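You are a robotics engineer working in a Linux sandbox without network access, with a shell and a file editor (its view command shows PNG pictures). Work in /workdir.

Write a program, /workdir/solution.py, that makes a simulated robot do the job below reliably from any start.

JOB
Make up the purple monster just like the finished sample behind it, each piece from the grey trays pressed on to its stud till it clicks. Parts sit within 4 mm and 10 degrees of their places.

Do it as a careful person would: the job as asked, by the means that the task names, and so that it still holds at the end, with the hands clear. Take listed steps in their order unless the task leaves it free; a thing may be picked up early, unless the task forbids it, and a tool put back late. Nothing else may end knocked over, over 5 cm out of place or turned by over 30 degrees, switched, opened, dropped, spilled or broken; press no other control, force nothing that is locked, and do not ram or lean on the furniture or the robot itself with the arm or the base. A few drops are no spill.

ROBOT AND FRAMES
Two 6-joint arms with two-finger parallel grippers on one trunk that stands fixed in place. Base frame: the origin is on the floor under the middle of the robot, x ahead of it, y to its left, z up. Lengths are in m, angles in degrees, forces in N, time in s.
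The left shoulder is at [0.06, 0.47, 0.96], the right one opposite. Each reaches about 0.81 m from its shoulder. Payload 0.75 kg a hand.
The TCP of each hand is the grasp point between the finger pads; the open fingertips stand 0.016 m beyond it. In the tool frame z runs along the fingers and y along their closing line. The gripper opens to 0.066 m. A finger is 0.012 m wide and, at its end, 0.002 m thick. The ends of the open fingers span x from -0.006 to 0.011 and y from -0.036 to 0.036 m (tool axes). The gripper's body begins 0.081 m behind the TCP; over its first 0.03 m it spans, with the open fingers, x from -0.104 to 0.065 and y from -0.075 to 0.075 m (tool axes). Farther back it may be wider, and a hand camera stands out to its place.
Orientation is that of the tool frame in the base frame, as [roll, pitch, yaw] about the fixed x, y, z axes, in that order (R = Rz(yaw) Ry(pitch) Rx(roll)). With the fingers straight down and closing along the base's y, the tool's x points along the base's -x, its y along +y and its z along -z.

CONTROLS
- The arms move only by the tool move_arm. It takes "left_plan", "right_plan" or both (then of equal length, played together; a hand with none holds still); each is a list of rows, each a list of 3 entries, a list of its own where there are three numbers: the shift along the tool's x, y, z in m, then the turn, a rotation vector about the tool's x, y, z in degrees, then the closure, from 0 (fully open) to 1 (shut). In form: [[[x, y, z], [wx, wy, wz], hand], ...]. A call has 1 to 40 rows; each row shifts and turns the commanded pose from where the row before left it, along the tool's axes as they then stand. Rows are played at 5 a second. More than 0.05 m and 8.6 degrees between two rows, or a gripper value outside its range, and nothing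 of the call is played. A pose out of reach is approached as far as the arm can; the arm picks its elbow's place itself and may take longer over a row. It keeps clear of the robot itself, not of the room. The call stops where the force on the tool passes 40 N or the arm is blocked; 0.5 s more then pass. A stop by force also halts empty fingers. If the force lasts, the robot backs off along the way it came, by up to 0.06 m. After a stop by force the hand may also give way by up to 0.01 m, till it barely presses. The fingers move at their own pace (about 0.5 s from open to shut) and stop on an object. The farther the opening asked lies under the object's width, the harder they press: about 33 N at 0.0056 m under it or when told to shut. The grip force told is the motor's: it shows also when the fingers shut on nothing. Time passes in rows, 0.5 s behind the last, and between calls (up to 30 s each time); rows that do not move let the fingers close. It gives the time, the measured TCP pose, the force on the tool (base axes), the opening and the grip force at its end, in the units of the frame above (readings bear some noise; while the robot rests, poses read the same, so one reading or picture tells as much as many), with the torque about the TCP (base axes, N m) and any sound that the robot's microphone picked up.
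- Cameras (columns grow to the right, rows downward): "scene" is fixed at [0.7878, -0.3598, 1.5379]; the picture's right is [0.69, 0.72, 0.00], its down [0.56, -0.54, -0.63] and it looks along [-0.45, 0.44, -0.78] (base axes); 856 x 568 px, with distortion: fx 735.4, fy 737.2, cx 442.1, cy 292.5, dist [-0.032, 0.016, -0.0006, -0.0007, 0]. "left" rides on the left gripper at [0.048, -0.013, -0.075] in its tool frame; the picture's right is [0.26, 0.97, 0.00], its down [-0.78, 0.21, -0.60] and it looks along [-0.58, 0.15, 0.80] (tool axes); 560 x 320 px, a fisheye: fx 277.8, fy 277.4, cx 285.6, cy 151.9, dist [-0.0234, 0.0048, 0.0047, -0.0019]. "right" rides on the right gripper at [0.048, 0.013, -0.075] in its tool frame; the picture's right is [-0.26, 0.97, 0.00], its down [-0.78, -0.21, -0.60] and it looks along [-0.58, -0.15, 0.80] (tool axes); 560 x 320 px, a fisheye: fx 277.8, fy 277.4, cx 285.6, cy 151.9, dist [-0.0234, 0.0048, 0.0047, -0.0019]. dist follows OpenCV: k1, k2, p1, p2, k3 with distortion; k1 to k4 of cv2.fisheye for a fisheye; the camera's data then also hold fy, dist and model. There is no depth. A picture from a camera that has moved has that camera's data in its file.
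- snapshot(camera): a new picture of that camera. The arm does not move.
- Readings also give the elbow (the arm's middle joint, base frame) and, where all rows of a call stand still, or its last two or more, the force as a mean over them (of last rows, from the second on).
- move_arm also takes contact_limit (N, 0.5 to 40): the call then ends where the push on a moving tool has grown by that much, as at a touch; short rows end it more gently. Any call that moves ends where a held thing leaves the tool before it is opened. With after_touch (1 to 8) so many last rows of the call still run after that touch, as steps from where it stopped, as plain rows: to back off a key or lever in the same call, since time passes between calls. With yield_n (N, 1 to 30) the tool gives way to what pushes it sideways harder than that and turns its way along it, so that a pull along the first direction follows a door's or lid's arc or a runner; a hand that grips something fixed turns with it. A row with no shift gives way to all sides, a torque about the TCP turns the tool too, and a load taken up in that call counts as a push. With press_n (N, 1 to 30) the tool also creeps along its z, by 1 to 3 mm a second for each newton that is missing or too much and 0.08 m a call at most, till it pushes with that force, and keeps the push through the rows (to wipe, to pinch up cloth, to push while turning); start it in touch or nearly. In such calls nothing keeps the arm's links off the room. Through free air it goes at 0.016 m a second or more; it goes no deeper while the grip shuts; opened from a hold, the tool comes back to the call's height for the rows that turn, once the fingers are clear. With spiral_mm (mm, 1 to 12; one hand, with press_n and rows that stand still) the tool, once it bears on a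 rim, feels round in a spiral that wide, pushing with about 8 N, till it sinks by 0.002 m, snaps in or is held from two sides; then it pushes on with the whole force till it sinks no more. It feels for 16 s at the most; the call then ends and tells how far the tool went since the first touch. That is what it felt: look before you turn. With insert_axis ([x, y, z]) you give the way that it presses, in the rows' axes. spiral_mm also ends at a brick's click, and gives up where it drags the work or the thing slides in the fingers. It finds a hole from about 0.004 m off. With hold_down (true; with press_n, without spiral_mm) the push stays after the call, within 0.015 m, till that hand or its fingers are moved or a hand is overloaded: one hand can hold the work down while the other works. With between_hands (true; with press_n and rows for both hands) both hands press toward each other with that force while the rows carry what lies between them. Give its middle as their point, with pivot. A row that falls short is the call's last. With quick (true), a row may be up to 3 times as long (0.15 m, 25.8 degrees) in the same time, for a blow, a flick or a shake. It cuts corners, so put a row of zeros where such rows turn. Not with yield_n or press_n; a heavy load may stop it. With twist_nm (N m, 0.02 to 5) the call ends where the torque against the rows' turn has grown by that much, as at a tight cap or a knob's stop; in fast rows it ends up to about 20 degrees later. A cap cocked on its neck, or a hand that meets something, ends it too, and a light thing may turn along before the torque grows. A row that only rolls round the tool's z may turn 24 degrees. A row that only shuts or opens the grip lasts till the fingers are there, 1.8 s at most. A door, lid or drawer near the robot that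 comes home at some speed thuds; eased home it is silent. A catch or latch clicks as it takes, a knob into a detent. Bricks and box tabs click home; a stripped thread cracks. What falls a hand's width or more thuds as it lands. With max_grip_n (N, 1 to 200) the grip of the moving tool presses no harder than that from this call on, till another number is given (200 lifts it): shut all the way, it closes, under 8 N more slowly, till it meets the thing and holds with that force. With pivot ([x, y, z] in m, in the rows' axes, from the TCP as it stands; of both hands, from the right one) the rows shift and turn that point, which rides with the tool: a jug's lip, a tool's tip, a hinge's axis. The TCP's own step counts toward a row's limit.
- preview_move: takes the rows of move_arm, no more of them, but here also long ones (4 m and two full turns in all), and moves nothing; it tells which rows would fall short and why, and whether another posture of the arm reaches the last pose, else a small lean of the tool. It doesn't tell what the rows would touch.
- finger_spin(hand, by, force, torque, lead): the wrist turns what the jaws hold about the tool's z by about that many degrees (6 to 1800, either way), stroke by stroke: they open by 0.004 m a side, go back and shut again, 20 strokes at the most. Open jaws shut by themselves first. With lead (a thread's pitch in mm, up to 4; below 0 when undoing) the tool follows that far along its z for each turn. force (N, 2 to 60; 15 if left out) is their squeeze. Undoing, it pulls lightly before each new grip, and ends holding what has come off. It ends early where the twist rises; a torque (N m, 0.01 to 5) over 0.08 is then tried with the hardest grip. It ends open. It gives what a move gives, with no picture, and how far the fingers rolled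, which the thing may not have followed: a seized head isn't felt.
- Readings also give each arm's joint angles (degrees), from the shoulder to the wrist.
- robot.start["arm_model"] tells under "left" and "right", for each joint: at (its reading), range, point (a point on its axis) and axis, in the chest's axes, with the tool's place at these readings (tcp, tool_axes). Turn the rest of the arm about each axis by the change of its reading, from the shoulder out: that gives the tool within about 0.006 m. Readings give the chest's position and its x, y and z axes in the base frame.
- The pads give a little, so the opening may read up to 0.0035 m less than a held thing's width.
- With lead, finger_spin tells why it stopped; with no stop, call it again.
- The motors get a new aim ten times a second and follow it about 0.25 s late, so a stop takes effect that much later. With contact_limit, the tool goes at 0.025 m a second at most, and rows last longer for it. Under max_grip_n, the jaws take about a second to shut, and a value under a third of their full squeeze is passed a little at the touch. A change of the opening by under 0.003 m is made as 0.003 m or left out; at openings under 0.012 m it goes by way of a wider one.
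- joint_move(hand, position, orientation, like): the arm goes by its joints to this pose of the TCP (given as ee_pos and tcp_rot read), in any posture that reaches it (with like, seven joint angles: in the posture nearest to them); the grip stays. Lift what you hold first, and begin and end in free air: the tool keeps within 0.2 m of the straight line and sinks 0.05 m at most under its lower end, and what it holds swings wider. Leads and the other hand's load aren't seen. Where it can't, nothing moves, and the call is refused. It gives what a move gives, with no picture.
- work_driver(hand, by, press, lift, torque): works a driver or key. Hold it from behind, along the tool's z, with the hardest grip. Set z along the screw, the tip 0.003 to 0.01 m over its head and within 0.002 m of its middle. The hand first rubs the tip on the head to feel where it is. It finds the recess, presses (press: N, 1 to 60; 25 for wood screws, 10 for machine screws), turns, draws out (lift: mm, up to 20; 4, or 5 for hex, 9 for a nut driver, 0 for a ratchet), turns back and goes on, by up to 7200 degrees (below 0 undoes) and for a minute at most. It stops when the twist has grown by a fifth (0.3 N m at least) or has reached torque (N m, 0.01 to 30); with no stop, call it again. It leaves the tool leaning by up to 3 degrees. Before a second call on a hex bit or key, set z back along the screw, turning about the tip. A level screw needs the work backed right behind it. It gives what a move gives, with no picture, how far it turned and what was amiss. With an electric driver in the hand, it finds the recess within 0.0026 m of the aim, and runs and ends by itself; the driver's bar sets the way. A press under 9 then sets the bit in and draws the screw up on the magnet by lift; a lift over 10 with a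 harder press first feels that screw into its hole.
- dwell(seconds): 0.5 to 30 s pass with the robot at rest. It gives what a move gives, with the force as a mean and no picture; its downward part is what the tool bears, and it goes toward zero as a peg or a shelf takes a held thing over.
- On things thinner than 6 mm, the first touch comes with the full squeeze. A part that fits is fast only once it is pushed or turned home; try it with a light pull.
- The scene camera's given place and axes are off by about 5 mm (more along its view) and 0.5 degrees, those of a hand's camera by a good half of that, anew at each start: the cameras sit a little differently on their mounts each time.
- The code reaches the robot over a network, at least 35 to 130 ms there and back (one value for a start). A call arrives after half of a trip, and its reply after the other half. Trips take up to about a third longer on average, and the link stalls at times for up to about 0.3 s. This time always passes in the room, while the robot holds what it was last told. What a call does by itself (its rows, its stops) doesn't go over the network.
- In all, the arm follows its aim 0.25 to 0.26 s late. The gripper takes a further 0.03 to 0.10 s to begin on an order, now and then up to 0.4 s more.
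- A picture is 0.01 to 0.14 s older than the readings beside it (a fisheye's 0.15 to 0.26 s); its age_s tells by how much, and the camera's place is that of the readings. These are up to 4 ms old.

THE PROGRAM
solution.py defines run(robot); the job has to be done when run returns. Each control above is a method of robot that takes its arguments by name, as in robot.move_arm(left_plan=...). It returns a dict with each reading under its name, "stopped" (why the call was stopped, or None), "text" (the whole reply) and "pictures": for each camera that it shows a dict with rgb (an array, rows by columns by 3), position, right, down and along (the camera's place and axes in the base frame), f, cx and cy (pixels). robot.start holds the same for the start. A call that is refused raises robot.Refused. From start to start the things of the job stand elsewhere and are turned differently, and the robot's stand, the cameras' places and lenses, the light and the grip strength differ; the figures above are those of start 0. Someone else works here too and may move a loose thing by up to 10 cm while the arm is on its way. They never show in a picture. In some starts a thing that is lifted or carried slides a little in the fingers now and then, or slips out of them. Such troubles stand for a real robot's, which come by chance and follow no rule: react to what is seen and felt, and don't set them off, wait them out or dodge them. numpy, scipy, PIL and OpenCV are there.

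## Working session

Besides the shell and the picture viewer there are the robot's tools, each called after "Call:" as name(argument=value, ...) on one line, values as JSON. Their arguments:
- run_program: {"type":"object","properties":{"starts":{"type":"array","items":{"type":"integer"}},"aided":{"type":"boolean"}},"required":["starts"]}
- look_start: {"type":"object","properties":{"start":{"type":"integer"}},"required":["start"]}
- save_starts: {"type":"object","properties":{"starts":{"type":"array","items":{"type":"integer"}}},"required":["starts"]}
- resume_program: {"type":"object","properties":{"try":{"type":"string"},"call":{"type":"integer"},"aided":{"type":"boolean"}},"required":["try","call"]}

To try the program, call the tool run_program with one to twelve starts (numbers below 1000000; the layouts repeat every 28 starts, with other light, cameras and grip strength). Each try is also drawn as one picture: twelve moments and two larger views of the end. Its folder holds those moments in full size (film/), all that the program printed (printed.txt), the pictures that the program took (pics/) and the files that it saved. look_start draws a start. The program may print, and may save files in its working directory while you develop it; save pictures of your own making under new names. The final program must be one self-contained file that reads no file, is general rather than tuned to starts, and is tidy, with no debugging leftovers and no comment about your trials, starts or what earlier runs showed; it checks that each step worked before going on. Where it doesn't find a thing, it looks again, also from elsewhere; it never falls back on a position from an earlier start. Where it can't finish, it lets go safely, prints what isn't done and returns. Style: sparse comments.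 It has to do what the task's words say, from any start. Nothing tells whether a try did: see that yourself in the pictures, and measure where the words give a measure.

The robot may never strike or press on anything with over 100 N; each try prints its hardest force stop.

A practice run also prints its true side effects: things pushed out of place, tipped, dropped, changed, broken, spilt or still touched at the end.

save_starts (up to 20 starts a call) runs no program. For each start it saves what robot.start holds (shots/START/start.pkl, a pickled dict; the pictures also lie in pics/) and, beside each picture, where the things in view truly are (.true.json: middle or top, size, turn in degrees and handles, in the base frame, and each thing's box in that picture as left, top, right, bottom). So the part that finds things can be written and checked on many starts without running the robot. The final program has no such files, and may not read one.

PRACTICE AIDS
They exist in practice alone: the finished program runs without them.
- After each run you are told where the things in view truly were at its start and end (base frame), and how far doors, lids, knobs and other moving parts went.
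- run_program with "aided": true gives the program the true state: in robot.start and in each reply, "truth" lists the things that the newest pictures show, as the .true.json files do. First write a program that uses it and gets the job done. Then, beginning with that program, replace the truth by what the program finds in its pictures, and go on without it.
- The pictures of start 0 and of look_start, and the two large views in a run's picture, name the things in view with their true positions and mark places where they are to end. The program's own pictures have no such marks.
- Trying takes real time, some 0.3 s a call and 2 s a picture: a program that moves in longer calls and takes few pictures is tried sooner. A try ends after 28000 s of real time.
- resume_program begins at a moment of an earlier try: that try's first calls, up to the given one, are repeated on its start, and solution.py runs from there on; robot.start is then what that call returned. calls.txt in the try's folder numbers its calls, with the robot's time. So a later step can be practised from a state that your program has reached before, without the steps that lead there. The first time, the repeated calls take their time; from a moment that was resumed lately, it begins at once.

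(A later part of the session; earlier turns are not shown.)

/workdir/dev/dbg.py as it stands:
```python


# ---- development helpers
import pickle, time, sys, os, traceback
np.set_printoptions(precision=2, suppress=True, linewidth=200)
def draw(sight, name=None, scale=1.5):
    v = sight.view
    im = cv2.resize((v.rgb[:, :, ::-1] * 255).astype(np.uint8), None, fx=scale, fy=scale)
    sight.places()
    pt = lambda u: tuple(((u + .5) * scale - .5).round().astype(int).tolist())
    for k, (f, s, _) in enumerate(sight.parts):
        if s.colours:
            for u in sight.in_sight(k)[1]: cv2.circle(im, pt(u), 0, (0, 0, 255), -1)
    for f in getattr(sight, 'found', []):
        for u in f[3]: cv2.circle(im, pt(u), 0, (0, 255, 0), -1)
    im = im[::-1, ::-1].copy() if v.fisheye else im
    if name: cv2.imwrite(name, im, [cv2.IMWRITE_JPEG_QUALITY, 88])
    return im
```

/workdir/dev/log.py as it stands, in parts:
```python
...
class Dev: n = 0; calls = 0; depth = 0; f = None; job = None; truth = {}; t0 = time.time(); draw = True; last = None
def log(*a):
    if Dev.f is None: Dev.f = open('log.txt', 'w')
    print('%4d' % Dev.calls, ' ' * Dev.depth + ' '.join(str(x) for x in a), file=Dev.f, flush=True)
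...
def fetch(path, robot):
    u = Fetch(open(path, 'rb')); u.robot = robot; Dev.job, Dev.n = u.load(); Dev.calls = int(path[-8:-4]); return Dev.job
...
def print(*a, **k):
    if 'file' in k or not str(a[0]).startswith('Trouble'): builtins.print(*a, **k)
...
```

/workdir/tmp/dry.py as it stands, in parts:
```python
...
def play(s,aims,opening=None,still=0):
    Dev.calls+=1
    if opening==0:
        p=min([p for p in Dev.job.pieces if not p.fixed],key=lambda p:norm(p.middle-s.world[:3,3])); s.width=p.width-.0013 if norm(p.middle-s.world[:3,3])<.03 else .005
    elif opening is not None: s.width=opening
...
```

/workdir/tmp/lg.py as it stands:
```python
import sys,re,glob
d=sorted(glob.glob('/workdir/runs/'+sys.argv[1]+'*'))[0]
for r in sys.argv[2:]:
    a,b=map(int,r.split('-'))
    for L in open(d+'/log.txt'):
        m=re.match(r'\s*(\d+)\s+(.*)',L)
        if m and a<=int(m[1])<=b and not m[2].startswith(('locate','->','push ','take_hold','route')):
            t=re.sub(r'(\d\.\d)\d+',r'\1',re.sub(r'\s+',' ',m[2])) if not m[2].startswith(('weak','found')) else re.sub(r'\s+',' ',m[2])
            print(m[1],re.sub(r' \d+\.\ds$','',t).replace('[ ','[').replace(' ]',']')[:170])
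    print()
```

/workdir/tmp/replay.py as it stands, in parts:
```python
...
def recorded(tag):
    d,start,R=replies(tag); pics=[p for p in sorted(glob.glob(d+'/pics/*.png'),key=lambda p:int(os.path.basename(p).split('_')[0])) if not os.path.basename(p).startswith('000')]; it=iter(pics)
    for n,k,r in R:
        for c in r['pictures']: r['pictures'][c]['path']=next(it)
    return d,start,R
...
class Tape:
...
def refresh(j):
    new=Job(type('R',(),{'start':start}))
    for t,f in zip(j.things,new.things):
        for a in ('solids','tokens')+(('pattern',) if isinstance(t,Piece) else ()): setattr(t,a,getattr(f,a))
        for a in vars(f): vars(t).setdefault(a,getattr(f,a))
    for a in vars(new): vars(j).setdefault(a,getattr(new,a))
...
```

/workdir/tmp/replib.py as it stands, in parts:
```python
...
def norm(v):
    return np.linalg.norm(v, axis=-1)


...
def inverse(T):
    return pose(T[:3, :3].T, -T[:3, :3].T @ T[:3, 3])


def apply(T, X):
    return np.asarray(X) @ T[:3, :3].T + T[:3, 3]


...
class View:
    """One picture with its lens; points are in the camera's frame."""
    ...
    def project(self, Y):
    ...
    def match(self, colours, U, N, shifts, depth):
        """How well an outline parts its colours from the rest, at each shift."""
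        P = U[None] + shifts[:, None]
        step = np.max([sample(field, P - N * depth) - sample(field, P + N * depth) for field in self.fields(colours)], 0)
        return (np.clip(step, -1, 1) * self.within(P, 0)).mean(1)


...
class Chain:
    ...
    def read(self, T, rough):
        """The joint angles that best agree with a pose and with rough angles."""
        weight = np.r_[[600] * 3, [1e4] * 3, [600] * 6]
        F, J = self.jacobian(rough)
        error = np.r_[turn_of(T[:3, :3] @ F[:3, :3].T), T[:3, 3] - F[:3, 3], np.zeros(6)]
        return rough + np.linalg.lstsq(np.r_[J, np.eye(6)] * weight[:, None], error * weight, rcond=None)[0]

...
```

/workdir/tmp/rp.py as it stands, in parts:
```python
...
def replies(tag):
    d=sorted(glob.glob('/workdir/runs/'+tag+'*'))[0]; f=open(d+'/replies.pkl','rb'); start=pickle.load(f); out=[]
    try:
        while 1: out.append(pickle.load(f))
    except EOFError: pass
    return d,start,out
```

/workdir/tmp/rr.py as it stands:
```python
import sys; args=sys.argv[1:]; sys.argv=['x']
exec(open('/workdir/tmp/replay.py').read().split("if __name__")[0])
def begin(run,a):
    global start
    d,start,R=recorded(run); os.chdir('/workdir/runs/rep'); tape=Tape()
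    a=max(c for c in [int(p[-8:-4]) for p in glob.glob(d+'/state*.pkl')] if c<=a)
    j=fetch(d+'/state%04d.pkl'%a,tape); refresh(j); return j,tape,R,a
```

```bash
cd /workdir/tmp; python sm.py 024_ x | cut -c1-300
```

```text
== 024_start1
26 red-handed arm False: drag Lpick14 |3.0 2.2 1.7 1.1 0.6 -0.1 -1.0  Traceback Traceback (most recent call last):(68)
74 red-handed arm True: down drag Lpick27 |3.5 2.3 1.7 1.4 0.5 -0.6 -1.6  Traceback Traceback (most recent call last):(129)
232 first horn False: drag drag Lpick62 |4.4 1.1 0.6 -0.1 -0.9 -1.8 -2.5  Traceback Traceback (most recent call last):(286)
292 first horn True: down drag Lpick75 |5.2 4.5 0.8 0.1 -0.5 -1.2 -1.9  Traceback Traceback (most recent call last):(350)
356 first horn True: down Lpick85 |5.0 4.1 0.3 -0.4 -0.7 -1.5 -2.4  Traceback Traceback (most recent call last):(405)
411 first horn True: down drag Lpick99 |5.2 4.6 0.5 0.0 -0.6 -1.2 -2.1  Traceback Traceback (most recent call last):(466)
472 second horn False: down Lpick108 |5.2 1.2 0.6 0.2 -0.5 -1.3 -2.3  Traceback Traceback (most recent call last):(516)
569 yellow-handed arm False: drag Lpick129 |4.6 3.0 2.3 1.8 1.2 0.7 0.2  Traceback Traceback (most recent call last):(614)
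620 yellow-handed arm True: down Lpick139 |8.0 4.8 4.3 3.6 3.1 2.5 1.7  Traceback Traceback (most recent call last):(660)
666 yellow-handed arm True: down Lpick149 |4.5 4.0 2.4 1.5 1.2 0.2 -0.1  Traceback Traceback (most recent call last):(708)
714 yellow-handed arm True: down Lpick159 |7.1 5.6 2.6 2.1 1.5 1.0 0.5  Traceback Traceback (most recent call last):(755)
826 red-footed leg False: drag drag Lpick187 |3.2 2.8 2.3 1.8 1.1 0.4 -0.6  Traceback Traceback (most recent call last):(884)
987 first horn False: drag LOST220[body] FIND body drag drag Lpick228 |3.6 1.0 0.9 0.2 -0.8 -1.4 -2.2  Traceback Traceback (most recent call last):(1054)
1060 first horn True: down Lpick238 |5.2 4.7 3.7 -0.4 -1.4 -1.9 -2.5  Traceback Traceback (most recent call last):(1099)
1154 yellow-handed arm False: drag drag Lpick262 |6.2 2.4 1.9 1.0 0.5 -1.2 -2.0  Traceback Traceback (most recent call last):(1208)
1214 yellow-handed arm True: down Lpick272 |5.8 5.5 1.5 1.1 0.4 -0.2 -1.3  Traceback Traceback (most recent call last):(1255)
1261 yellow-handed arm True: down Lpick282 |2.2 1.9 1.6 1.2 0.7 -0.6 -1.2  Traceback Traceback (most recent call last):(1300)
1545 END real 2370 cpu 177:
== 024_start16
167 second horn False: Lpick42 |2.7 1.5 1.3 0.9 0.6 0.0 -0.6  Traceback Traceback (most recent call last):(196)
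202 second horn True: down Lpick52 |4.6 1.1 1.0 0.7 0.2 -0.2 -1.0  Traceback Traceback (most recent call last):(245)
301 yellow-handed arm False: drag Lpick73 |2.7 2.4 2.3 1.9 1.2 0.8 0.3  Traceback Traceback (most recent call last):(346)
499 yellow-footed leg False: Lpick113 |3.0 2.1 1.7 1.3 1.3 0.7 0.2  Traceback Traceback (most recent call last):(531)
537 yellow-footed leg True: down Lpick123 |6.3 5.6 1.6 1.1 0.8 0.3 -0.3  Traceback Traceback (most recent call last):(579)
585 yellow-footed leg True: down Lpick133 |3.4 2.0 1.7 1.5 1.1 0.1 -0.4  Traceback Traceback (most recent call last):(626)
848 END real 1424 cpu 100:
== 024_start17
26 yellow-handed arm False: drag LOST12[second small eye] drag LOST15[second small eye] drag Lpick21 LOST25[body] !!the body is not where it was(80)
202 first ear False: Lpick54 |6.4 6.3 6.0 9.9  |5.8 5.9 5.4 10.7  |7.2 7.2 7.2 10.5  |2.8 1.6 1.1 1.0 0.7 0.3 0.0S 
741 END real 1345 cpu 164:
== 024_start18
545 END real 995 cpu 95:
== 024_start19
97 second ear False: Lpick26 |5.8 2.5 1.5 1.2 0.3 -0.7 -1.5  Traceback Traceback (most recent call last):(129)
135 second ear True: down Lpick36 |5.2 4.1 3.9 -0.1 -0.7 -1.1 -2.0  Traceback Traceback (most recent call last):(174)
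180 second ear True: down Lpick46 |6.1 5.0 4.8 3.9 -0.3 -1.6 -2.6  Traceback Traceback (most recent call last):(220)
226 second ear True: down Lpick56 |3.2 2.0 1.2 0.6 -0.3 -0.8 -1.7  Traceback Traceback (most recent call last):(268)
539 yellow-footed leg False: Lpick124 |2.5 1.9 1.4 1.0 0.6 -0.4 -1.0  Traceback Traceback (most recent call last):(569)
847 END real 1464 cpu 114:
== 024_start20
93 second ear False: Lpick27 |5.2 4.8 0.6 0.2 -0.5 -1.9 -3.2  Traceback Traceback (most recent call last):(127)
133 second ear True: down Lpick37 |4.7 2.1 1.1 0.4 -0.0 -1.5 -2.4  Traceback Traceback (most recent call last):(174)
180 second ear True: down Lpick47 |5.0 2.1 1.4 0.8 -0.1 -1.5 -2.5  Traceback Traceback (most recent call last):(220)
226 second ear True: down Lpick57 |5.6 5.3 4.6 0.5 0.1 -1.4 -2.7  Traceback Traceback (most recent call last):(267)
769 first small eye False: Rpick187 LOST187[first small eye] !!the first small eye is not where it was(772)
835 END real 1479 cpu 159:
== 024_start21
178 second horn False: Lpick47 LOST47[second horn] !!the second horn is not where it was(181)
301 second ear False: Lpick76 |5.6 4.9 0.8 0.4 -0.7 -2.2 -3.6  Traceback Traceback (most recent call last):(332)
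338 second ear True: down Lpick86 |5.5 2.0 0.6 0.2 -1.2 -2.2 -3.5  Traceback Traceback (most recent call last):(378)
384 second ear True: down Lpick96 |3.3 1.6 0.8 0.1 -0.9 -1.8 -3.1  Traceback Traceback (most recent call last):(426)
432 second ear True: down Lpick106 |4.0 2.1 1.2 0.4 -0.5 -1.5 -2.6  Traceback Traceback (most recent call last):(472)
815 END real 1535 cpu 167:
== 024_start22
24 red-handed arm False: drag Lpick14 LOST19[body] !!the body is not where it was(56)
159 second ear False: Lpick43 |6.0 5.6 5.0 1.4 -0.2 -1.3 -2.0  Traceback Traceback (most recent call last):(190)
196 second ear True: down Lpick53 |5.8 5.0 4.5 0.1 -0.4 -1.6 -2.9  Traceback Traceback (most recent call last):(237)
243 second ear True: down Lpick63 |5.2 1.9 0.5 0.4 -0.5 -1.7 -2.8  Traceback Traceback (most recent call last):(285)
291 second ear True: down drag Lpick76 |5.7 5.2 4.1 -0.4 -1.6 -2.8 -4.1  Traceback Traceback (most recent call last):(347)
916 END real 1651 cpu 171:
== 024_start23
24 red-handed arm False: drag LOST13[second small eye] drag Lpick17 !!the right hand missed the body(69)
75 red-handed arm True: down LOST24[body] drag !!the body is not where it was(88)
323 first ear False: Lpick81 |3.3 1.9 0.6 0.2 -0.5 -1.2 -2.5 -3.7  Traceback Traceback (most recent call last):(356)
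362 first ear True: down Lpick91 |5.7 4.6 0.6 0.1 -0.3 -1.2 -2.3  STOPPED stopped in row 5 (right hand): the force on the tool(403) !!the right arm stopped: stopped in row 5 (right hand): the force on the tool passed its limit at 40 N (the readings are from after the stop); the commanded pose is now
409 first ear True: down J J Lpick101 |3.6 2.2 1.4 0.7 0.3 -0.5 -1.8S 
746 END real 1381 cpu 136:
== 024_start24
600 END real 1116 cpu 117:
== 024_start25
24 red-handed arm False: drag Lpick14 |3.1 2.1 1.8 1.5 1.2 0.5 -0.5  Traceback Traceback (most recent call last):(70)
76 red-handed arm True: down drag Lpick27 LOST27[red-handed arm] !!the red-handed arm is not where it was(101)
166 red-handed arm True: Lpick53 |6.4 6.0 5.7 10.5  |2.7 2.6 2.5 2.4 2.2 1.9 0.6S 
232 second ear False: Lpick68 |5.9 5.0 4.3 -0.1 -0.9 -2.0 -3.6  Traceback Traceback (most recent call last):(261)
267 second ear True: down Lpick78 |6.4 6.1 5.0 -0.1 -0.7 -2.1 -3.1  Traceback Traceback (most recent call last):(307)
313 second ear True: down Lpick88 |6.7 5.8 4.9 4.1 -0.9 -1.8 -2.7  Traceback Traceback (most recent call last):(352)
358 second ear True: down Lpick98 |5.8 5.4 4.7 -0.1 -0.5 -1.6 -2.7  Traceback Traceback (most recent call last):(400)
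569 first ear False: Lpick142 |5.7 5.0 4.1 0.1 -0.3 -1.0 -1.8  Traceback Traceback (most recent call last):(600)
606 first ear True: down Lpick152 |5.2 4.9 1.2 0.8 0.5 -0.7 -2.0  Traceback Traceback (most recent call last):(649)
655 first ear True: down Lpick162 |5.8 5.1 1.2 0.9 0.3 -0.7 -1.3  Traceback Traceback (most recent call last):(702)
1122 END real 1963 cpu 171:
== 024_start5
102 first ear False: Lpick28 LOST30[first small eye] |3.9 1.5 0.9 0.7 0.4 -0.3 -0.8  Traceback Traceback (most recent call last):(131)
348 second ear False: drag Lpick85 !!the second ear lies otherwise than thought(363)
366 second ear True: Lpick87 !!the second ear lies otherwise than thought(370)
373 second ear True: Rpick89 !!the second ear lies otherwise than thought(378)
381 second ear True: Lpick91 !!the second ear lies otherwise than thought(386)
487 second ear False: drag LOST115[blue button] Lpick117 |9.1 8.4 7.4 11.9  |9.8 9.3 8.7 11.8  |10.9 10.2 9.3 9.7  |11.2 10.4 9.7 8.6  |10.9 10.5 9.7 8.9  |11.8 11.2 10.4 9.2  !!the second ear does not go on(585)
591 second ear True: down Lpick139 !!the second ear lies otherwise than thought(605)
629 second ear True: Lpick147 |3.2 2.3 1.6 1.2 0.7 -0.6 -1.1  Traceback Traceback (most recent call last):(663)
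951 END real 1645 cpu 171:
```

```bash
cd /workdir/runs; grep -h -A14 Traceback 024_start1/log.txt | head -24 | cut -c1-200; for d in 024_*; do grep -h -E "^[A-Za-z]*Error" $d/log.txt; done | sort | uniq -c; cd ../tmp; python lg.py 024_start23 385-409 | cut -c1-200
```

```text
  68    Traceback Traceback (most recent call last):
  File "solution.py", line 2082, in g
    r = f(self, *a, **k)
  File "solution.py", line 1886, in push
    self.right.creep([self.right.aim + self.right.give(-EZ, TIP_CORNER) * (FIRM_HOLD - self.right.force)])
    ~~~~~~~~~~~~~~~~^^^^^^^^^^^^^^^^^^^^^^^^^^^^^^^^^^^^^^^^^^^^^^^^^^^^^^^^^^^^^^^^^^^^^^^^^^^^^^^^^^^^^^
  File "solution.py", line 2130, in creep
    if sys._getframe(1).f_code.co_name == 'push': log('pushed', Dev.job.misfit(self.load) / MM, 'F', np.array(self.reply[self.side + '_contact_force']), self.width, self.reply.get('heard', ''))
                                                                ~~~~~~~~~~~~~~^^^^^^^^^^^
  File "solution.py", line 1329, in misfit
    return (inverse(self.body.world @ piece.stud) @ piece.world)[:3, 3]
                                      ^^^^^^^^^^
AttributeError: 'NoneType' object has no attribute 'stud'

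  68 recover
--
 129    Traceback Traceback (most recent call last):
  File "solution.py", line 2082, in g
    r = f(self, *a, **k)
  File "solution.py", line 1886, in push
    self.right.creep([self.right.aim + self.right.give(-EZ, TIP_CORNER) * (FIRM_HOLD - self.right.force)])
    ~~~~~~~~~~~~~~~~^^^^^^^^^^^^^^^^^^^^^^^^^^^^^^^^^^^^^^^^^^^^^^^^^^^^^^^^^^^^^^^^^^^^^^^^^^^^^^^^^^^^^^
  File "solution.py", line 2130, in creep
    if sys._getframe(1).f_code.co_name == 'push': log('pushed', Dev.job.misfit(self.load) / MM, 'F', np.array(self.reply[self.side + '_contact_force']), self.width, self.reply.get('heard', ''))
     51 AttributeError: 'NoneType' object has no attribute 'stud'
385 look 94 left <381 277 830 h73 t6> tool 0.3 0.1 body 0.9 -0.3 held [-0. 0.0 -0.2] 2.3 misfit [-51.5 1.1 19.4]
385 hold_down first ear [<376 258 779 h73 t6> <381 277 830 h73 t6>]
387 look 95 right <347 139 848 h65 t52> tool 0.6 0.1 body 0.5 0.0
389 arrive [-0.2 0.5 0.9] 1
390 held -0.5 F [1.5 4.4 26.9]
392 look 96 left <381 271 785 h73 t6> tool 0.0 0.0 body 0.4 -0.4 held [0.0 0.0 -0.1] 1.6 misfit [-6.5 -0.4 14.1]
394 arrive [-0.3 1.0 -0.0] 2
395 look 97 left <379 267 779 h73 t6> tool 0.1 0.0 body 0.1 -0.0 held [0.1 -0.0 -0.1] 1.3 misfit [-0.2 0.6 9.6]
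396 pushed [-0.3 0.1 5.6] F [-1.5 2.5 2.6] 0.0 
397 pushed [-0.9 -0.9 4.5] F [-4.9 7.2 3.7] 0.0 
398 pushed [-0.6 -1.2 0.5] F [-1.2 6.7 2.7] 0.0 
399 pushed [-0.8 -1.5 0.1] F [-0.8 7. 3.8] 0.0 
400 pushed [-1. -1.8 -0.3] F [-0.2 8.1 2.7] 0.0 
401 pushed [-0.9 -2.3 -1.1] F [1.6 9. 3.2] 0.0 
402 pushed [-1. -2.7 -2.3] F [1.8 10.4 3.] 0.0 
403 STOPPED stopped in row 5 (right hand): the force on the tool passed its limit at 40 N (the readings are from after the stop); the commanded pose is now the measured one
403 TROUBLE the right arm stopped: stopped in row 5 (right hand): the force on the tool passed its limit at 40 N (the readings are from after the stop); the commanded pose is
403 recover
409 advance first ear True
409 set_down left first ear
```

```bash
cd /workdir/tmp; cat rp.py | head -30; cat > t1.py <<'E'
import sys,re,glob,numpy as np
from rp import replies
np.set_printoptions(precision=0,suppress=True)
for d in sorted(glob.glob('../runs/024_*')):
    tag=d.split('/')[-1]; R=replies(tag)
    cs=[int(L.split()[0]) for L in open(d+'/log.txt') if re.match(r'\s*\d+\s+(Traceback Tr|STOPPED)',L)]
    for c in cs[:4]:
        print(tag,c,' '.join('%s%.0f/%.0f/%.0f'%(list(R[k][1])[0][0],np.linalg.norm(R[k][2]['left_contact_force']),np.linalg.norm(R[k][2]['right_contact_force']),R[k][2]['right_contact_force'][2]) for k in range(c-8,c+1)))
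E
python t1.py
```

```text
import pickle,glob,numpy as np
def replies(tag):
    d=sorted(glob.glob('/workdir/runs/'+tag+'*'))[0]; f=open(d+'/replies.pkl','rb'); start=pickle.load(f); out=[]
    try:
        while 1: out.append(pickle.load(f))
    except EOFError: pass
    return d,start,outTraceback (most recent call last):
  File "/workdir/tmp/t1.py", line 8, in <module>
    print(tag,c,' '.join('%s%.0f/%.0f/%.0f'%(list(R[k][1])[0][0],np.linalg.norm(R[k][2]['left_contact_force']),np.linalg.norm(R[k][2]['right_contact_force']),R[k][2]['right_contact_force'][2]) for k in range(c-8,c+1)))
                ~~~~~~~~^^^^^^^^^^^^^^^^^^^^^^^^^^^^^^^^^^^^^^^^^^^^^^^^^^^^^^^^^^^^^^^^^^^^^^^^^^^^^^^^^^^^^^^^^^^^^^^^^^^^^^^^^^^^^^^^^^^^^^^^^^^^^^^^^^^^^^^^^^^^^^^^^^^^^^^^^^^^^^^^^^^^^^^^^^^^^^^^^^^^^^^^^^^^^^^^^
  File "/workdir/tmp/t1.py", line 8, in <genexpr>
    print(tag,c,' '.join('%s%.0f/%.0f/%.0f'%(list(R[k][1])[0][0],np.linalg.norm(R[k][2]['left_contact_force']),np.linalg.norm(R[k][2]['right_contact_force']),R[k][2]['right_contact_force'][2]) for k in range(c-8,c+1)))
                                                  ~^^^
IndexError: tuple index out of range
```

```bash
cd /workdir/tmp; sed -i 's/R=replies(tag)/R=replies(tag)[2]/; s/range(c-8,c+1)/range(c-9,c)/' t1.py; sed -i "s|d=sorted(glob.glob('/workdir/runs/'+tag+'\*'))\[0\]|d=sorted(glob.glob('/workdir/runs/'+tag+'*'))[0]|" rp.py; python t1.py
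```

```text
Traceback (most recent call last):
  File "/workdir/tmp/t1.py", line 8, in <module>
    print(tag,c,' '.join('%s%.0f/%.0f/%.0f'%(list(R[k][1])[0][0],np.linalg.norm(R[k][2]['left_contact_force']),np.linalg.norm(R[k][2]['right_contact_force']),R[k][2]['right_contact_force'][2]) for k in range(c-9,c)))
                ~~~~~~~~^^^^^^^^^^^^^^^^^^^^^^^^^^^^^^^^^^^^^^^^^^^^^^^^^^^^^^^^^^^^^^^^^^^^^^^^^^^^^^^^^^^^^^^^^^^^^^^^^^^^^^^^^^^^^^^^^^^^^^^^^^^^^^^^^^^^^^^^^^^^^^^^^^^^^^^^^^^^^^^^^^^^^^^^^^^^^^^^^^^^^^^^^^^^^^^
  File "/workdir/tmp/t1.py", line 8, in <genexpr>
    print(tag,c,' '.join('%s%.0f/%.0f/%.0f'%(list(R[k][1])[0][0],np.linalg.norm(R[k][2]['left_contact_force']),np.linalg.norm(R[k][2]['right_contact_force']),R[k][2]['right_contact_force'][2]) for k in range(c-9,c)))
                                                                                ~~~~~~~^^^^^^^^^^^^^^^^^^^^^^
KeyError: 'left_contact_force'
```

```bash
cd /workdir/tmp; sed -i "s/for k in range(c-9,c))/for k in range(c-9,c) if R[k][0]=='move_arm')/" t1.py; python t1.py
```

```text
024_start1 68 l8/25/25 l8/25/24 l7/25/25 l9/25/25 l8/25/25 l10/26/26 l10/25/25 r9/32/32
024_start1 129 l4/27/27 l8/26/26 l9/27/27 l10/27/27 l12/27/26 l13/27/27 l15/27/27 r12/31/31
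024_start1 286 l4/26/26 l5/26/26 l5/25/25 l8/26/26 l8/26/26 l9/26/26 l10/26/26 r10/30/30
024_start1 350 l7/27/27 l6/26/26 l7/26/26 l8/27/27 l8/27/27 l11/27/27 l11/27/27 r10/29/29
024_start16 196 l2/28/27 l6/26/26 l8/26/26 l8/25/25 l10/26/26 l8/26/26 l12/26/26 r12/32/31
024_start16 245 l4/26/26 l5/27/27 l7/27/26 l8/27/27 l9/27/27 l10/27/27 l12/26/26 r11/31/31
024_start16 346 l4/26/26 l4/27/27 l9/27/27 l8/27/27 l10/27/26 l11/27/27 l13/27/27 r11/31/31
024_start16 531 l2/28/27 l4/27/27 l6/27/26 l7/26/26 l8/27/26 l10/26/26 l11/27/27 r10/32/32
024_start19 129 l6/24/24 l4/25/25 l8/25/25 l6/26/26 l7/27/27 l10/26/26 l10/26/26 r9/32/32
024_start19 174 l5/24/24 l7/25/25 l9/26/26 l8/27/26 l9/27/27 l9/26/26 l10/26/26 r11/31/31
024_start19 220 l4/24/24 l9/26/26 l9/25/25 l10/25/25 l9/26/26 l10/26/26 l12/26/26 r10/32/32
024_start19 268 l5/26/26 l5/27/26 l7/26/26 l7/26/26 l11/26/26 l10/25/25 l10/25/25 r9/30/30
024_start20 127 l4/27/27 l9/28/28 l8/26/26 l9/26/26 l10/27/27 l11/26/26 l11/26/26 r10/34/34
024_start20 174 l5/25/25 l9/25/25 l10/27/26 l11/26/26 l12/26/26 l9/26/26 l10/25/25 r9/36/35
024_start20 220 l4/23/23 l6/25/25 l9/26/26 l10/25/25 l8/25/25 l12/26/26 l11/25/25 r10/36/36
024_start20 267 l8/26/26 l9/26/26 l10/26/26 l7/25/25 l11/26/26 l13/26/26 l12/26/26 r10/31/31
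024_start21 332 l9/26/26 l11/25/25 l10/25/25 l9/26/26 l9/25/25 l12/26/26 l12/26/26 r12/34/34
024_start21 378 l8/26/26 l8/25/25 l6/24/24 l6/25/25 l11/25/25 l11/27/27 l13/26/26 r12/31/31
024_start21 426 l4/26/26 l7/25/25 l8/25/25 l10/26/26 l9/26/26 l10/26/26 l11/26/26 r11/30/30
024_start21 472 l4/26/26 l5/25/25 l8/26/26 l8/27/27 l11/26/26 l10/27/27 l12/26/26 r12/28/28
024_start22 190 l5/26/26 l8/25/25 l8/26/26 l9/26/26 l8/25/25 l11/25/25 l10/25/25 r10/34/34
024_start22 237 l4/26/26 l6/26/26 l6/25/25 l8/26/26 l8/24/24 l8/26/26 l10/25/25 r10/32/32
024_start22 285 l3/26/26 l6/25/25 l6/25/25 l9/25/25 l9/26/26 l11/25/25 l10/26/26 r11/29/29
024_start22 347 l7/26/26 l8/25/25 l11/25/25 l7/25/25 l10/26/26 l8/26/26 l11/26/26 r10/28/27
024_start23 356 l5/25/25 l9/24/24 l12/26/26 l8/26/26 l9/25/25 l11/24/24 l12/28/28 l13/25/25 r16/36/36
024_start23 403 l4/24/24 l9/23/23 l7/26/26 l8/24/24 l9/29/28 l10/27/27 l11/22/22 r2/3/2
024_start25 70 l7/24/24 l8/26/26 l6/24/24 l8/25/25 l10/26/26 l11/25/25 l12/24/24 r13/32/32
024_start25 261 l6/26/25 l10/27/27 l10/26/26 l10/24/24 l10/26/26 l10/26/26 l11/25/25 r10/34/34
024_start25 307 l7/27/27 l9/26/26 l9/27/27 l7/27/27 l10/26/26 l10/26/26 l11/27/26 r10/31/31
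024_start25 352 l6/26/26 l6/25/25 l11/25/25 l12/26/26 l11/25/25 l12/26/26 l10/25/25 r10/31/31
024_start5 131 l10/25/25 l3/25/25 l4/25/25 l9/26/26 l8/25/25 l14/25/25 l12/25/24 r11/33/33
024_start5 663 l6/24/24 l4/25/24 l6/24/24 l7/25/25 l11/26/26 l8/26/26 l10/25/25 r10/29/29
```

```bash
cd /workdir/tmp; cat mm.py; cat st.py; cat q3.py | head -40; python lg.py 024_start5 360-390 | cut -c1-200
```

```text
import cv2,numpy as np,sys,glob
L=[]
for a in sys.argv[1:]:
    if '_' in a: run=a
    else: L.append((run,int(a)))
ims=[cv2.putText(cv2.imread('/workdir/runs/%s/v%03d.jpg'%x),'%s %d'%x,(5,20),0,.7,(255,255,0),2) for x in L]
if len(ims)%2: ims.append(ims[0]*0)
im=np.vstack([np.hstack(ims[i:i+2]) for i in range(0,len(ims),2)])
cv2.imwrite('/workdir/tmp/z.png',cv2.resize(im,None,fx=.8,fy=.8,interpolation=cv2.INTER_AREA))
import sys,os,pickle
os.environ['OMP_NUM_THREADS']=os.environ['OPENBLAS_NUM_THREADS']='1'
src=''.join(open(p).read() for p in sorted(__import__('glob').glob('/workdir/src/*.py'))+['/workdir/dev/dbg.py','/workdir/dev/log.py'])
open('/workdir/tmp/stlib.py','w').write(src); exec(compile(src,'/workdir/tmp/stlib.py','exec'))
Dev.f=sys.stdout
def state(run,n): return fetch('/workdir/runs/%s/state%04d.pkl'%(run,n),None)
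exec(open('/workdir/tmp/rr.py').read())
import re
Dev.f=open('/dev/null','w'); Dev.draw=False
for run in args:
    d,start,R=recorded(run); L=open(d+'/log.txt').read().splitlines(); tape=Tape(); n=0; out=[]
    states=sorted(int(p[-8:-4]) for p in glob.glob(d+'/state*.pkl'))
    for i,l in enumerate(L):
        m=re.match(r'\s*(\d+)\s+pick (\w+) (.*?) \[',l)
        if not m or int(m[1])>900: continue
        c=int(next(x for x in L[i:] if ' look ' in x).split()[0]); a=max(s for s in states if s<=int(m[1]))
        j=fetch(d+'/state%04d.pkl'%a,tape); refresh(j); play(j,tape,R,a,c)
        p=[p for p in j.pieces if p.name==m[3]][0]; arm=getattr(j,m[2]); view=View(tape.pic); n+=1
        if p.lost or p.parent: continue
        scores=[]; _l=Sight.locate
        def loc(s,t,ce,re_,pen):
            if re_>.0085:
                ps=t.postures; ax=t.world[:3,2]; sc=[]
                for sel in ([R_ for R_ in ps if R_[:,2]@ax>.9],[R_ for R_ in ps if R_[:,2]@ax<.7]):
                    t.postures=sel; r=_l(s,t,ce,re_,pen); sc.append(r[0])
                t.postures=ps; scores.append(sc[0]-sc[1])
            return _l(s,t,ce,re_,pen)
        Sight.locate=loc
        try: j.check_posture(arm,view,p); bad=''
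        except Trouble: bad='CHALLENGE %s'%p.world[:3,2]
        Sight.locate=_l
        if bad or (scores and scores[0]<.045): out.append('%s@%d %.2f %s'%(p.name,c,scores[0] if scores else 9,bad))
    print(run,n,'; '.join(out),flush=True)
361 look 84 left <445 130 859 h-45 t1> tool 0.1 0.1 body 0.2 -0.3
361 station [second ear]
361 pick left second ear [5.4 0.3]
363 weak: body - [0.38]
363 look 85 left <494 9 831 h-46 t20> tool 0.4 0.1 body 0.2 -0.2
363 found: second ear 0.95 [0.76 0.]
363 TROUBLE the second ear lies otherwise than thought
363 recover
366 advance second ear True
368 look 86 left <442 -0 859 h-2 t20> tool 0.6 0.2 body 0.4 0.1
368 present second ear
368 station [second ear]
368 pick left second ear [-1.1 0.3]
370 weak: second ear 1.00 [0.85 0.]
370 look 87 left <495 8 833 h-65 t20> tool 0.1 0.0 body 0.0 0.0
370 found: second ear 0.91 [0.53 0.11]
370 TROUBLE the second ear lies otherwise than thought
370 recover
373 advance second ear True
375 look 88 left <441 1 863 h-2 t20> tool 0.8 0.1 body 0.5 0.1
375 present second ear
375 station [second ear]
375 pick right second ear [1.1 0.3]
378 weak: second ear 0.99 [0.42]
378 look 89 right <493 -4 835 h66 t20> tool 0.8 0.2 body 0.2 0.0
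378 found: second ear 0.96 [1.]
378 TROUBLE the second ear lies otherwise than thought
378 recover
381 advance second ear True
384 look 90 left <440 1 863 h-2 t20> tool 0.3 0.1 body 0.2 -0.0
384 present second ear
384 station [second ear]
384 pick left second ear [5.5 0.3]
386 look 91 left <493 8 830 h-44 t21> tool 0.6 0.1 body 0.1 -0.2
386 found: second ear 0.96 [0.78 0.]
386 TROUBLE the second ear lies otherwise than thought
386 recover
389 advance red-footed leg False
389 present red-footed leg
389 station [red-footed leg yellow-footed leg]
389 handle [<448 129 750 h74 t0> <448 129 750 h79 t0> <448 129 750 h84 t0> <448 129 750 h88 t0>]
```

```bash
cd /workdir/tmp; cat rr.py; ls ../runs/024_start5/pics | head -5; ls ../runs/024_start5/pics | wc -l; python - <<'E'
from rp import replies
d,s,R=replies('024_start5')
n,k,r=R[362]
print(n,k,r.keys()); print([t for t in r['truth'] if 'ear' in t['name']]); print(r['pictures'])
E
df -h /workdir | tail -1; du -sh ../runs
```

```text
import sys; args=sys.argv[1:]; sys.argv=['x']
exec(open('/workdir/tmp/replay.py').read().split("if __name__")[0])
def begin(run,a):
    global start
    d,start,R=recorded(run); os.chdir('/workdir/runs/rep'); tape=Tape()
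    a=max(c for c in [int(p[-8:-4]) for p in glob.glob(d+'/state*.pkl')] if c<=a)
    j=fetch(d+'/state%04d.pkl'%a,tape); refresh(j); return j,tape,R,a
000_left.json
000_left.png
000_right.json
000_right.png
000_scene.json
454
snapshot {'camera': 'left'} dict_keys(['stopped', 'text', 'taken', 'truth', 'pictures'])
[{'name': 'monster ear', 'centre': [0.493, 0.005, 0.762], 'size': [0.023, 0.023, 0.026], 'yaw': 47.0, 'tilt': 90, 'foot_top_z': [0.75, 0.773]}, {'name': 'monster ear', 'centre': [0.39, 0.071, 0.771], 'size': [0.023, 0.023, 0.026], 'yaw': 165.0, 'tilt': 90, 'foot_top_z': [0.758, 0.784]}]
{'left': {'position': array([0.4398, 0.0632, 0.8878]), 'right': array([ 0.4985,  0.8559, -0.1377]), 'down': array([ 0.5727, -0.2058,  0.7936]), 'along': array([ 0.6508, -0.4744, -0.5927]), 'f': 277.8, 'cx': 285.6, 'cy': 151.9, 'fy': 277.4, 'dist': array([-0.0234,  0.0048,  0.0047, -0.0019]), 'model': 'fisheye', 'age_s': 0.243}}
/dev/vda        252G  5.6G   76G   7% /
4.0G	../runs
```

```bash
cd /workdir/tmp; cat replay.py | head -60; ls ../runs/024_start5/pics | sed -n 160,172p
```

```text
"""replay.py RUN from_call to_call : feeds the recorded replies to the present code (log in tmp/rep/)"""
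import sys,os,glob
os.environ['OMP_NUM_THREADS']=os.environ['OPENBLAS_NUM_THREADS']='1'
sys.path.insert(0,'/workdir/tmp'); from rp import replies
src=''.join(open(p).read() for p in sorted(glob.glob('/workdir/src/*.py'))+['/workdir/dev/dbg.py','/workdir/dev/log.py'])
lib='/workdir/tmp/replib.py'; open(lib,'w').write(src); exec(compile(src,lib,'exec'))
def recorded(tag):
    d,start,R=replies(tag); pics=[p for p in sorted(glob.glob(d+'/pics/*.png'),key=lambda p:int(os.path.basename(p).split('_')[0])) if not os.path.basename(p).startswith('000')]; it=iter(pics)
    for n,k,r in R:
        for c in r['pictures']: r['pictures'][c]['path']=next(it)
    return d,start,R
def picture(r):
    p=dict(list(r['pictures'].values())[0]); p['rgb']=cv2.imread(p['path'])[:,:,::-1]; return p
class Tape:
    def snapshot(s,camera): return {'pictures':{camera:s.pic}}
def refresh(j):
    new=Job(type('R',(),{'start':start}))
    for t,f in zip(j.things,new.things):
        for a in ('solids','tokens')+(('pattern',) if isinstance(t,Piece) else ()): setattr(t,a,getattr(f,a))
        for a in vars(f): vars(t).setdefault(a,getattr(f,a))
    for a in vars(new): vars(j).setdefault(a,getattr(new,a))
def play(j,tape,R,a,b):
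    for c in range(a,min(b,len(R))):
        n,k,r=R[c]; Dev.calls=c+1
        if n=='snapshot':
            tape.pic=picture(r)
            try: j.look(getattr(j,k['camera']))
            except Trouble as e: log('TROUBLE',e)
            continue
        arm=[x for x in j.arms if x.side+'_plan' in k or k.get('hand')==x.side][0]; arm.take(r)
        if n!='move_arm': continue
        g=k[arm.side+'_plan'][-1][2]
        if g==1 and not arm.load and arm.width>.003:
            t=j.body if arm.width<.009 else min([p for p in j.pieces if not p.fixed and p.known],key=lambda p:norm(p.middle-arm.world[:3,3])); t.hang_on(arm); arm.load=t; arm.clicked=False
            if t is not j.body: t.loosen(spread(np.array([3,1,3]),np.array([.4,2,.4]))); t.tie(np.array([np.zeros(3),2*t.anchor]),[EY,EY],0,.15*MM,arm)
        if 'snap' in str(r.get('heard')): log('pushed',j.misfit(arm.load)/MM,'snap')
        if g<1 and arm.load:
            t=arm.load; arm.load=None; t.hang_on(None)
            if t is j.body: W=t.world; t.put(pose(turn(EZ*heading(W[:3,0])),[*W[:2,3],TABLE_Z]),spread(6*EZ,3*(EX+EY)))
            elif arm.clicked: j.body.take_on(t); j.body.doubt(2,2)
            else: t.loosen(spread(2,1))
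if __name__=='__main__':
    d,start,R=recorded(sys.argv[1]); os.makedirs('/workdir/runs/rep',exist_ok=True); os.chdir('/workdir/runs/rep'); tape=Tape()
    for span in sys.argv[2:]:
        a,b=map(int,span.split('-')); a=max(c for c in [int(p[-8:-4]) for p in glob.glob(d+'/state*.pkl')] if c<=a)
        j=fetch(d+'/state%04d.pkl'%a,tape); refresh(j); play(j,tape,R,a,b)
350_right.png
356_left.json
356_left.png
358_left.json
358_left.png
372_left.json
372_left.png
375_right.json
375_right.png
377_right.json
377_right.png
385_right.json
385_right.png
```

```bash
cd /workdir/tmp; cat > ds.py <<'E'
"""dataset of loose round pieces seen from close by: replays runs, keeps camera pose and truth"""
exec(open('/workdir/tmp/rr.py').read())
import re
Dev.f=open('/dev/null','w'); Dev.draw=False
KEY={'monster ear':'ear','monster nose':'nose','monster small eye':'small eye','monster big eye':'big eye','monster belly button':'button','monster horn':'horn'}
for run in args:
    d,start,R=recorded(run); tape=Tape(); out=[]
    states=sorted(int(p[-8:-4]) for p in glob.glob(d+'/state*.pkl'))
    for a,b in zip(states,states[1:]+[len(R)]):
        if a>1900: break
        j=fetch(d+'/state%04d.pkl'%a,tape); refresh(j)
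        for c in range(a,min(b,a+45)):
            play(j,tape,R,c,c+1); n,k,r=R[c]
            if any(x.load for x in j.arms): break
            if n=='snapshot' and k['camera']!='scene':
                arm=getattr(j,k['camera']); C=arm.camera.world
                for t in r['truth']:
                    if t['name'] in KEY and norm(np.array(t['centre'])-C[:3,3])<.27 and t['centre'][2]<.7695:
                        out.append(dict(run=run,call=c+1,kind=KEY[t['name']],truth=t,C=C,pic={x:y for x,y in tape.pic.items() if x!='rgb'},hand=arm.world,width=arm.width))
    pickle.dump(out,open('/workdir/tmp/ds_%s.pkl'%run,'wb')); print(run,len(out),flush=True)
E
(python ds.py 024_start5 023_start13 023_start15 022_start5 > dsA.log 2>&1 &) ; python ds.py 023_start14 024_start1 024_start17 024_start20 024_start24 024_start21; sleep 20; cat dsA.log
```

```text
023_start14 411
024_start1 99
024_start17 98
024_start20 142
024_start24 116
024_start21 101
024_start5 128
023_start13 614
```

```bash
cd /workdir/tmp; sleep 45; cat dsA.log; cat > dv.py <<'E'
exec(open('/workdir/tmp/st.py').read())
import glob
def load(*runs): return [e for r in runs for p in sorted(glob.glob('/workdir/tmp/ds_%s.pkl'%r)) for e in pickle.load(open(p,'rb'))]
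def view_of(e):
    p=dict(e['pic']); p['rgb']=cv2.imread(p['path'])[:,:,::-1]; return View(p),p['rgb']
def crop(e,size=150,half=.024):
    v,rgb=view_of(e); Y=apply(inverse(e['C']),e['truth']['centre']); u=v.project(Y); h=half/norm(Y)*278
    s=size/2/h; M=np.array([[-s,0,size/2+s*u[0]],[0,-s,size/2+s*u[1]]])
    im=cv2.warpAffine(rgb[:,:,::-1].copy(),M,(size,size),flags=cv2.INTER_CUBIC)
    cv2.putText(im,'%s %d t%d'%(e['run'][9:],e['call'],e['truth']['tilt']),(2,11),0,.38,(255,255,0),1); return im
def sheet(ims,n=8):
    ims=ims+[ims[0]*0]*(-len(ims)%n); cv2.imwrite('/workdir/tmp/z.png',np.vstack([np.hstack(ims[i:i+n]) for i in range(0,len(ims),n)]))
def dist(e): return norm(np.array(e['truth']['centre'])-e['C'][:3,3])
def inview(e):
    Y=apply(inverse(e['C']),e['truth']['centre']); u=np.array([285,152])+278*Y[:2]/norm(Y[:2])*np.arctan2(norm(Y[:2]),Y[2]); return 20<u[0]<540 and 20<u[1]<300
E
cat > t2.py <<'E'
exec(open('/workdir/tmp/dv.py').read())
D=[e for e in load('024_start5','023_start13','023_start14') if e['kind']=='ear' and dist(e)<.17 and inview(e)]
print(len(D)); sheet([crop(e) for e in D[:48]])
E
python t2.py
```

```text
024_start5 128
023_start13 614
46
```

View /workdir/tmp/z.png

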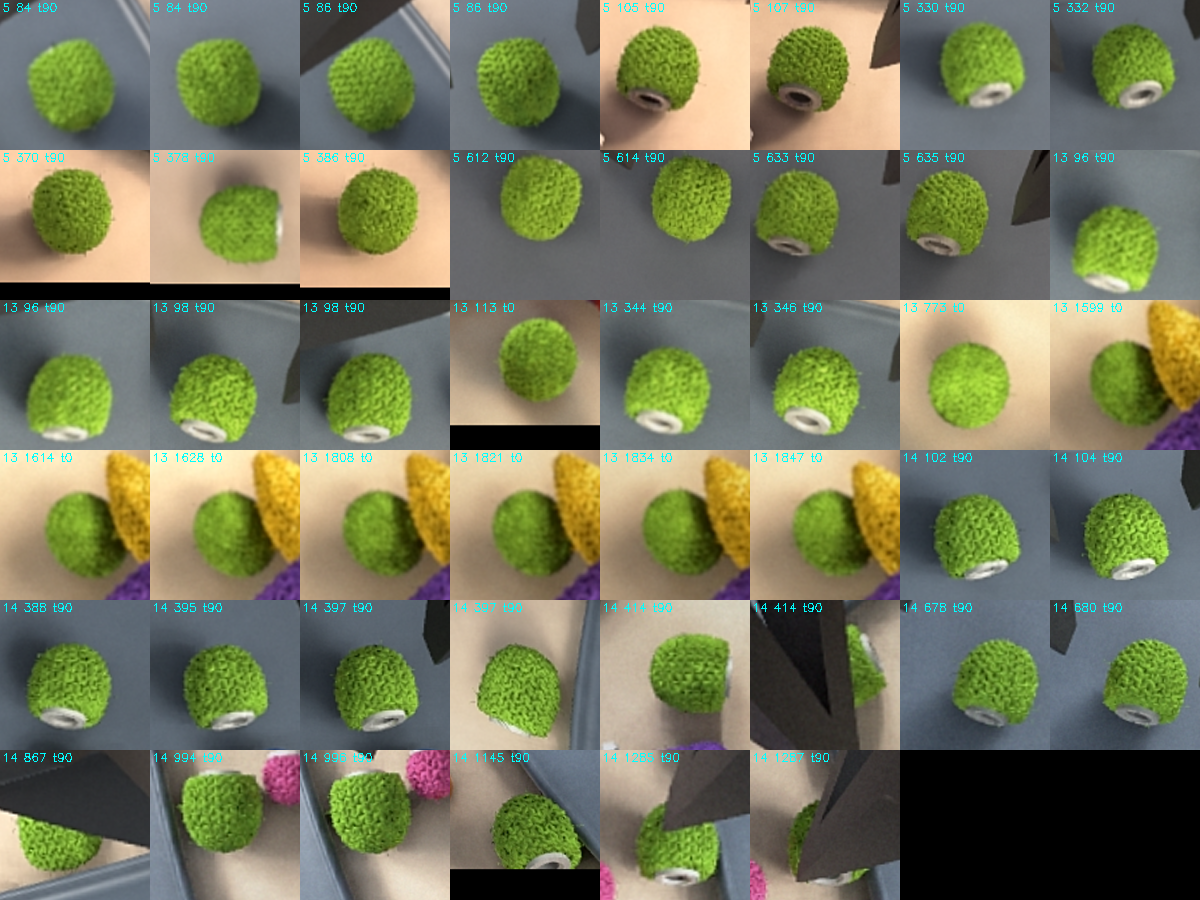

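```bash
cd /workdir/tmp; cat dsA.log; cat > t2.py <<'E'
exec(open('/workdir/tmp/dv.py').read())
A=[e for e in load('023_*') if dist(e)<.23 and inview(e)]
def some(L,n): return [L[int(k)] for k in np.linspace(0,len(L)-1,min(n,len(L)))]
D=some([e for e in A if e['kind']=='small eye' and e['truth']['tilt']>5],24)+some([e for e in A if e['kind']=='small eye' and e['truth']['tilt']<=5],4)+some([e for e in A if e['kind']=='nose'],16)+some([e for e in A if e['kind']=='button' and e['truth']['tilt']>5],4)
sheet([crop(e,half=.02) for e in D])
from collections import Counter
print(Counter((e['kind'],e['truth']['tilt']) for e in A))
E
python t2.py
```

```text
024_start5 128
023_start13 614
Counter({('nose', 0): 86, ('small eye', 0): 83, ('ear', 0): 72, ('ear', 90): 71, ('button', 0): 35, ('small eye', 90): 29, ('big eye', 0): 28, ('small eye', 125): 25, ('horn', 90): 20, ('nose', 90): 10, ('small eye', 48): 9, ('button', 90): 5, ('small eye', 43): 2, ('ear', 99): 2})
```

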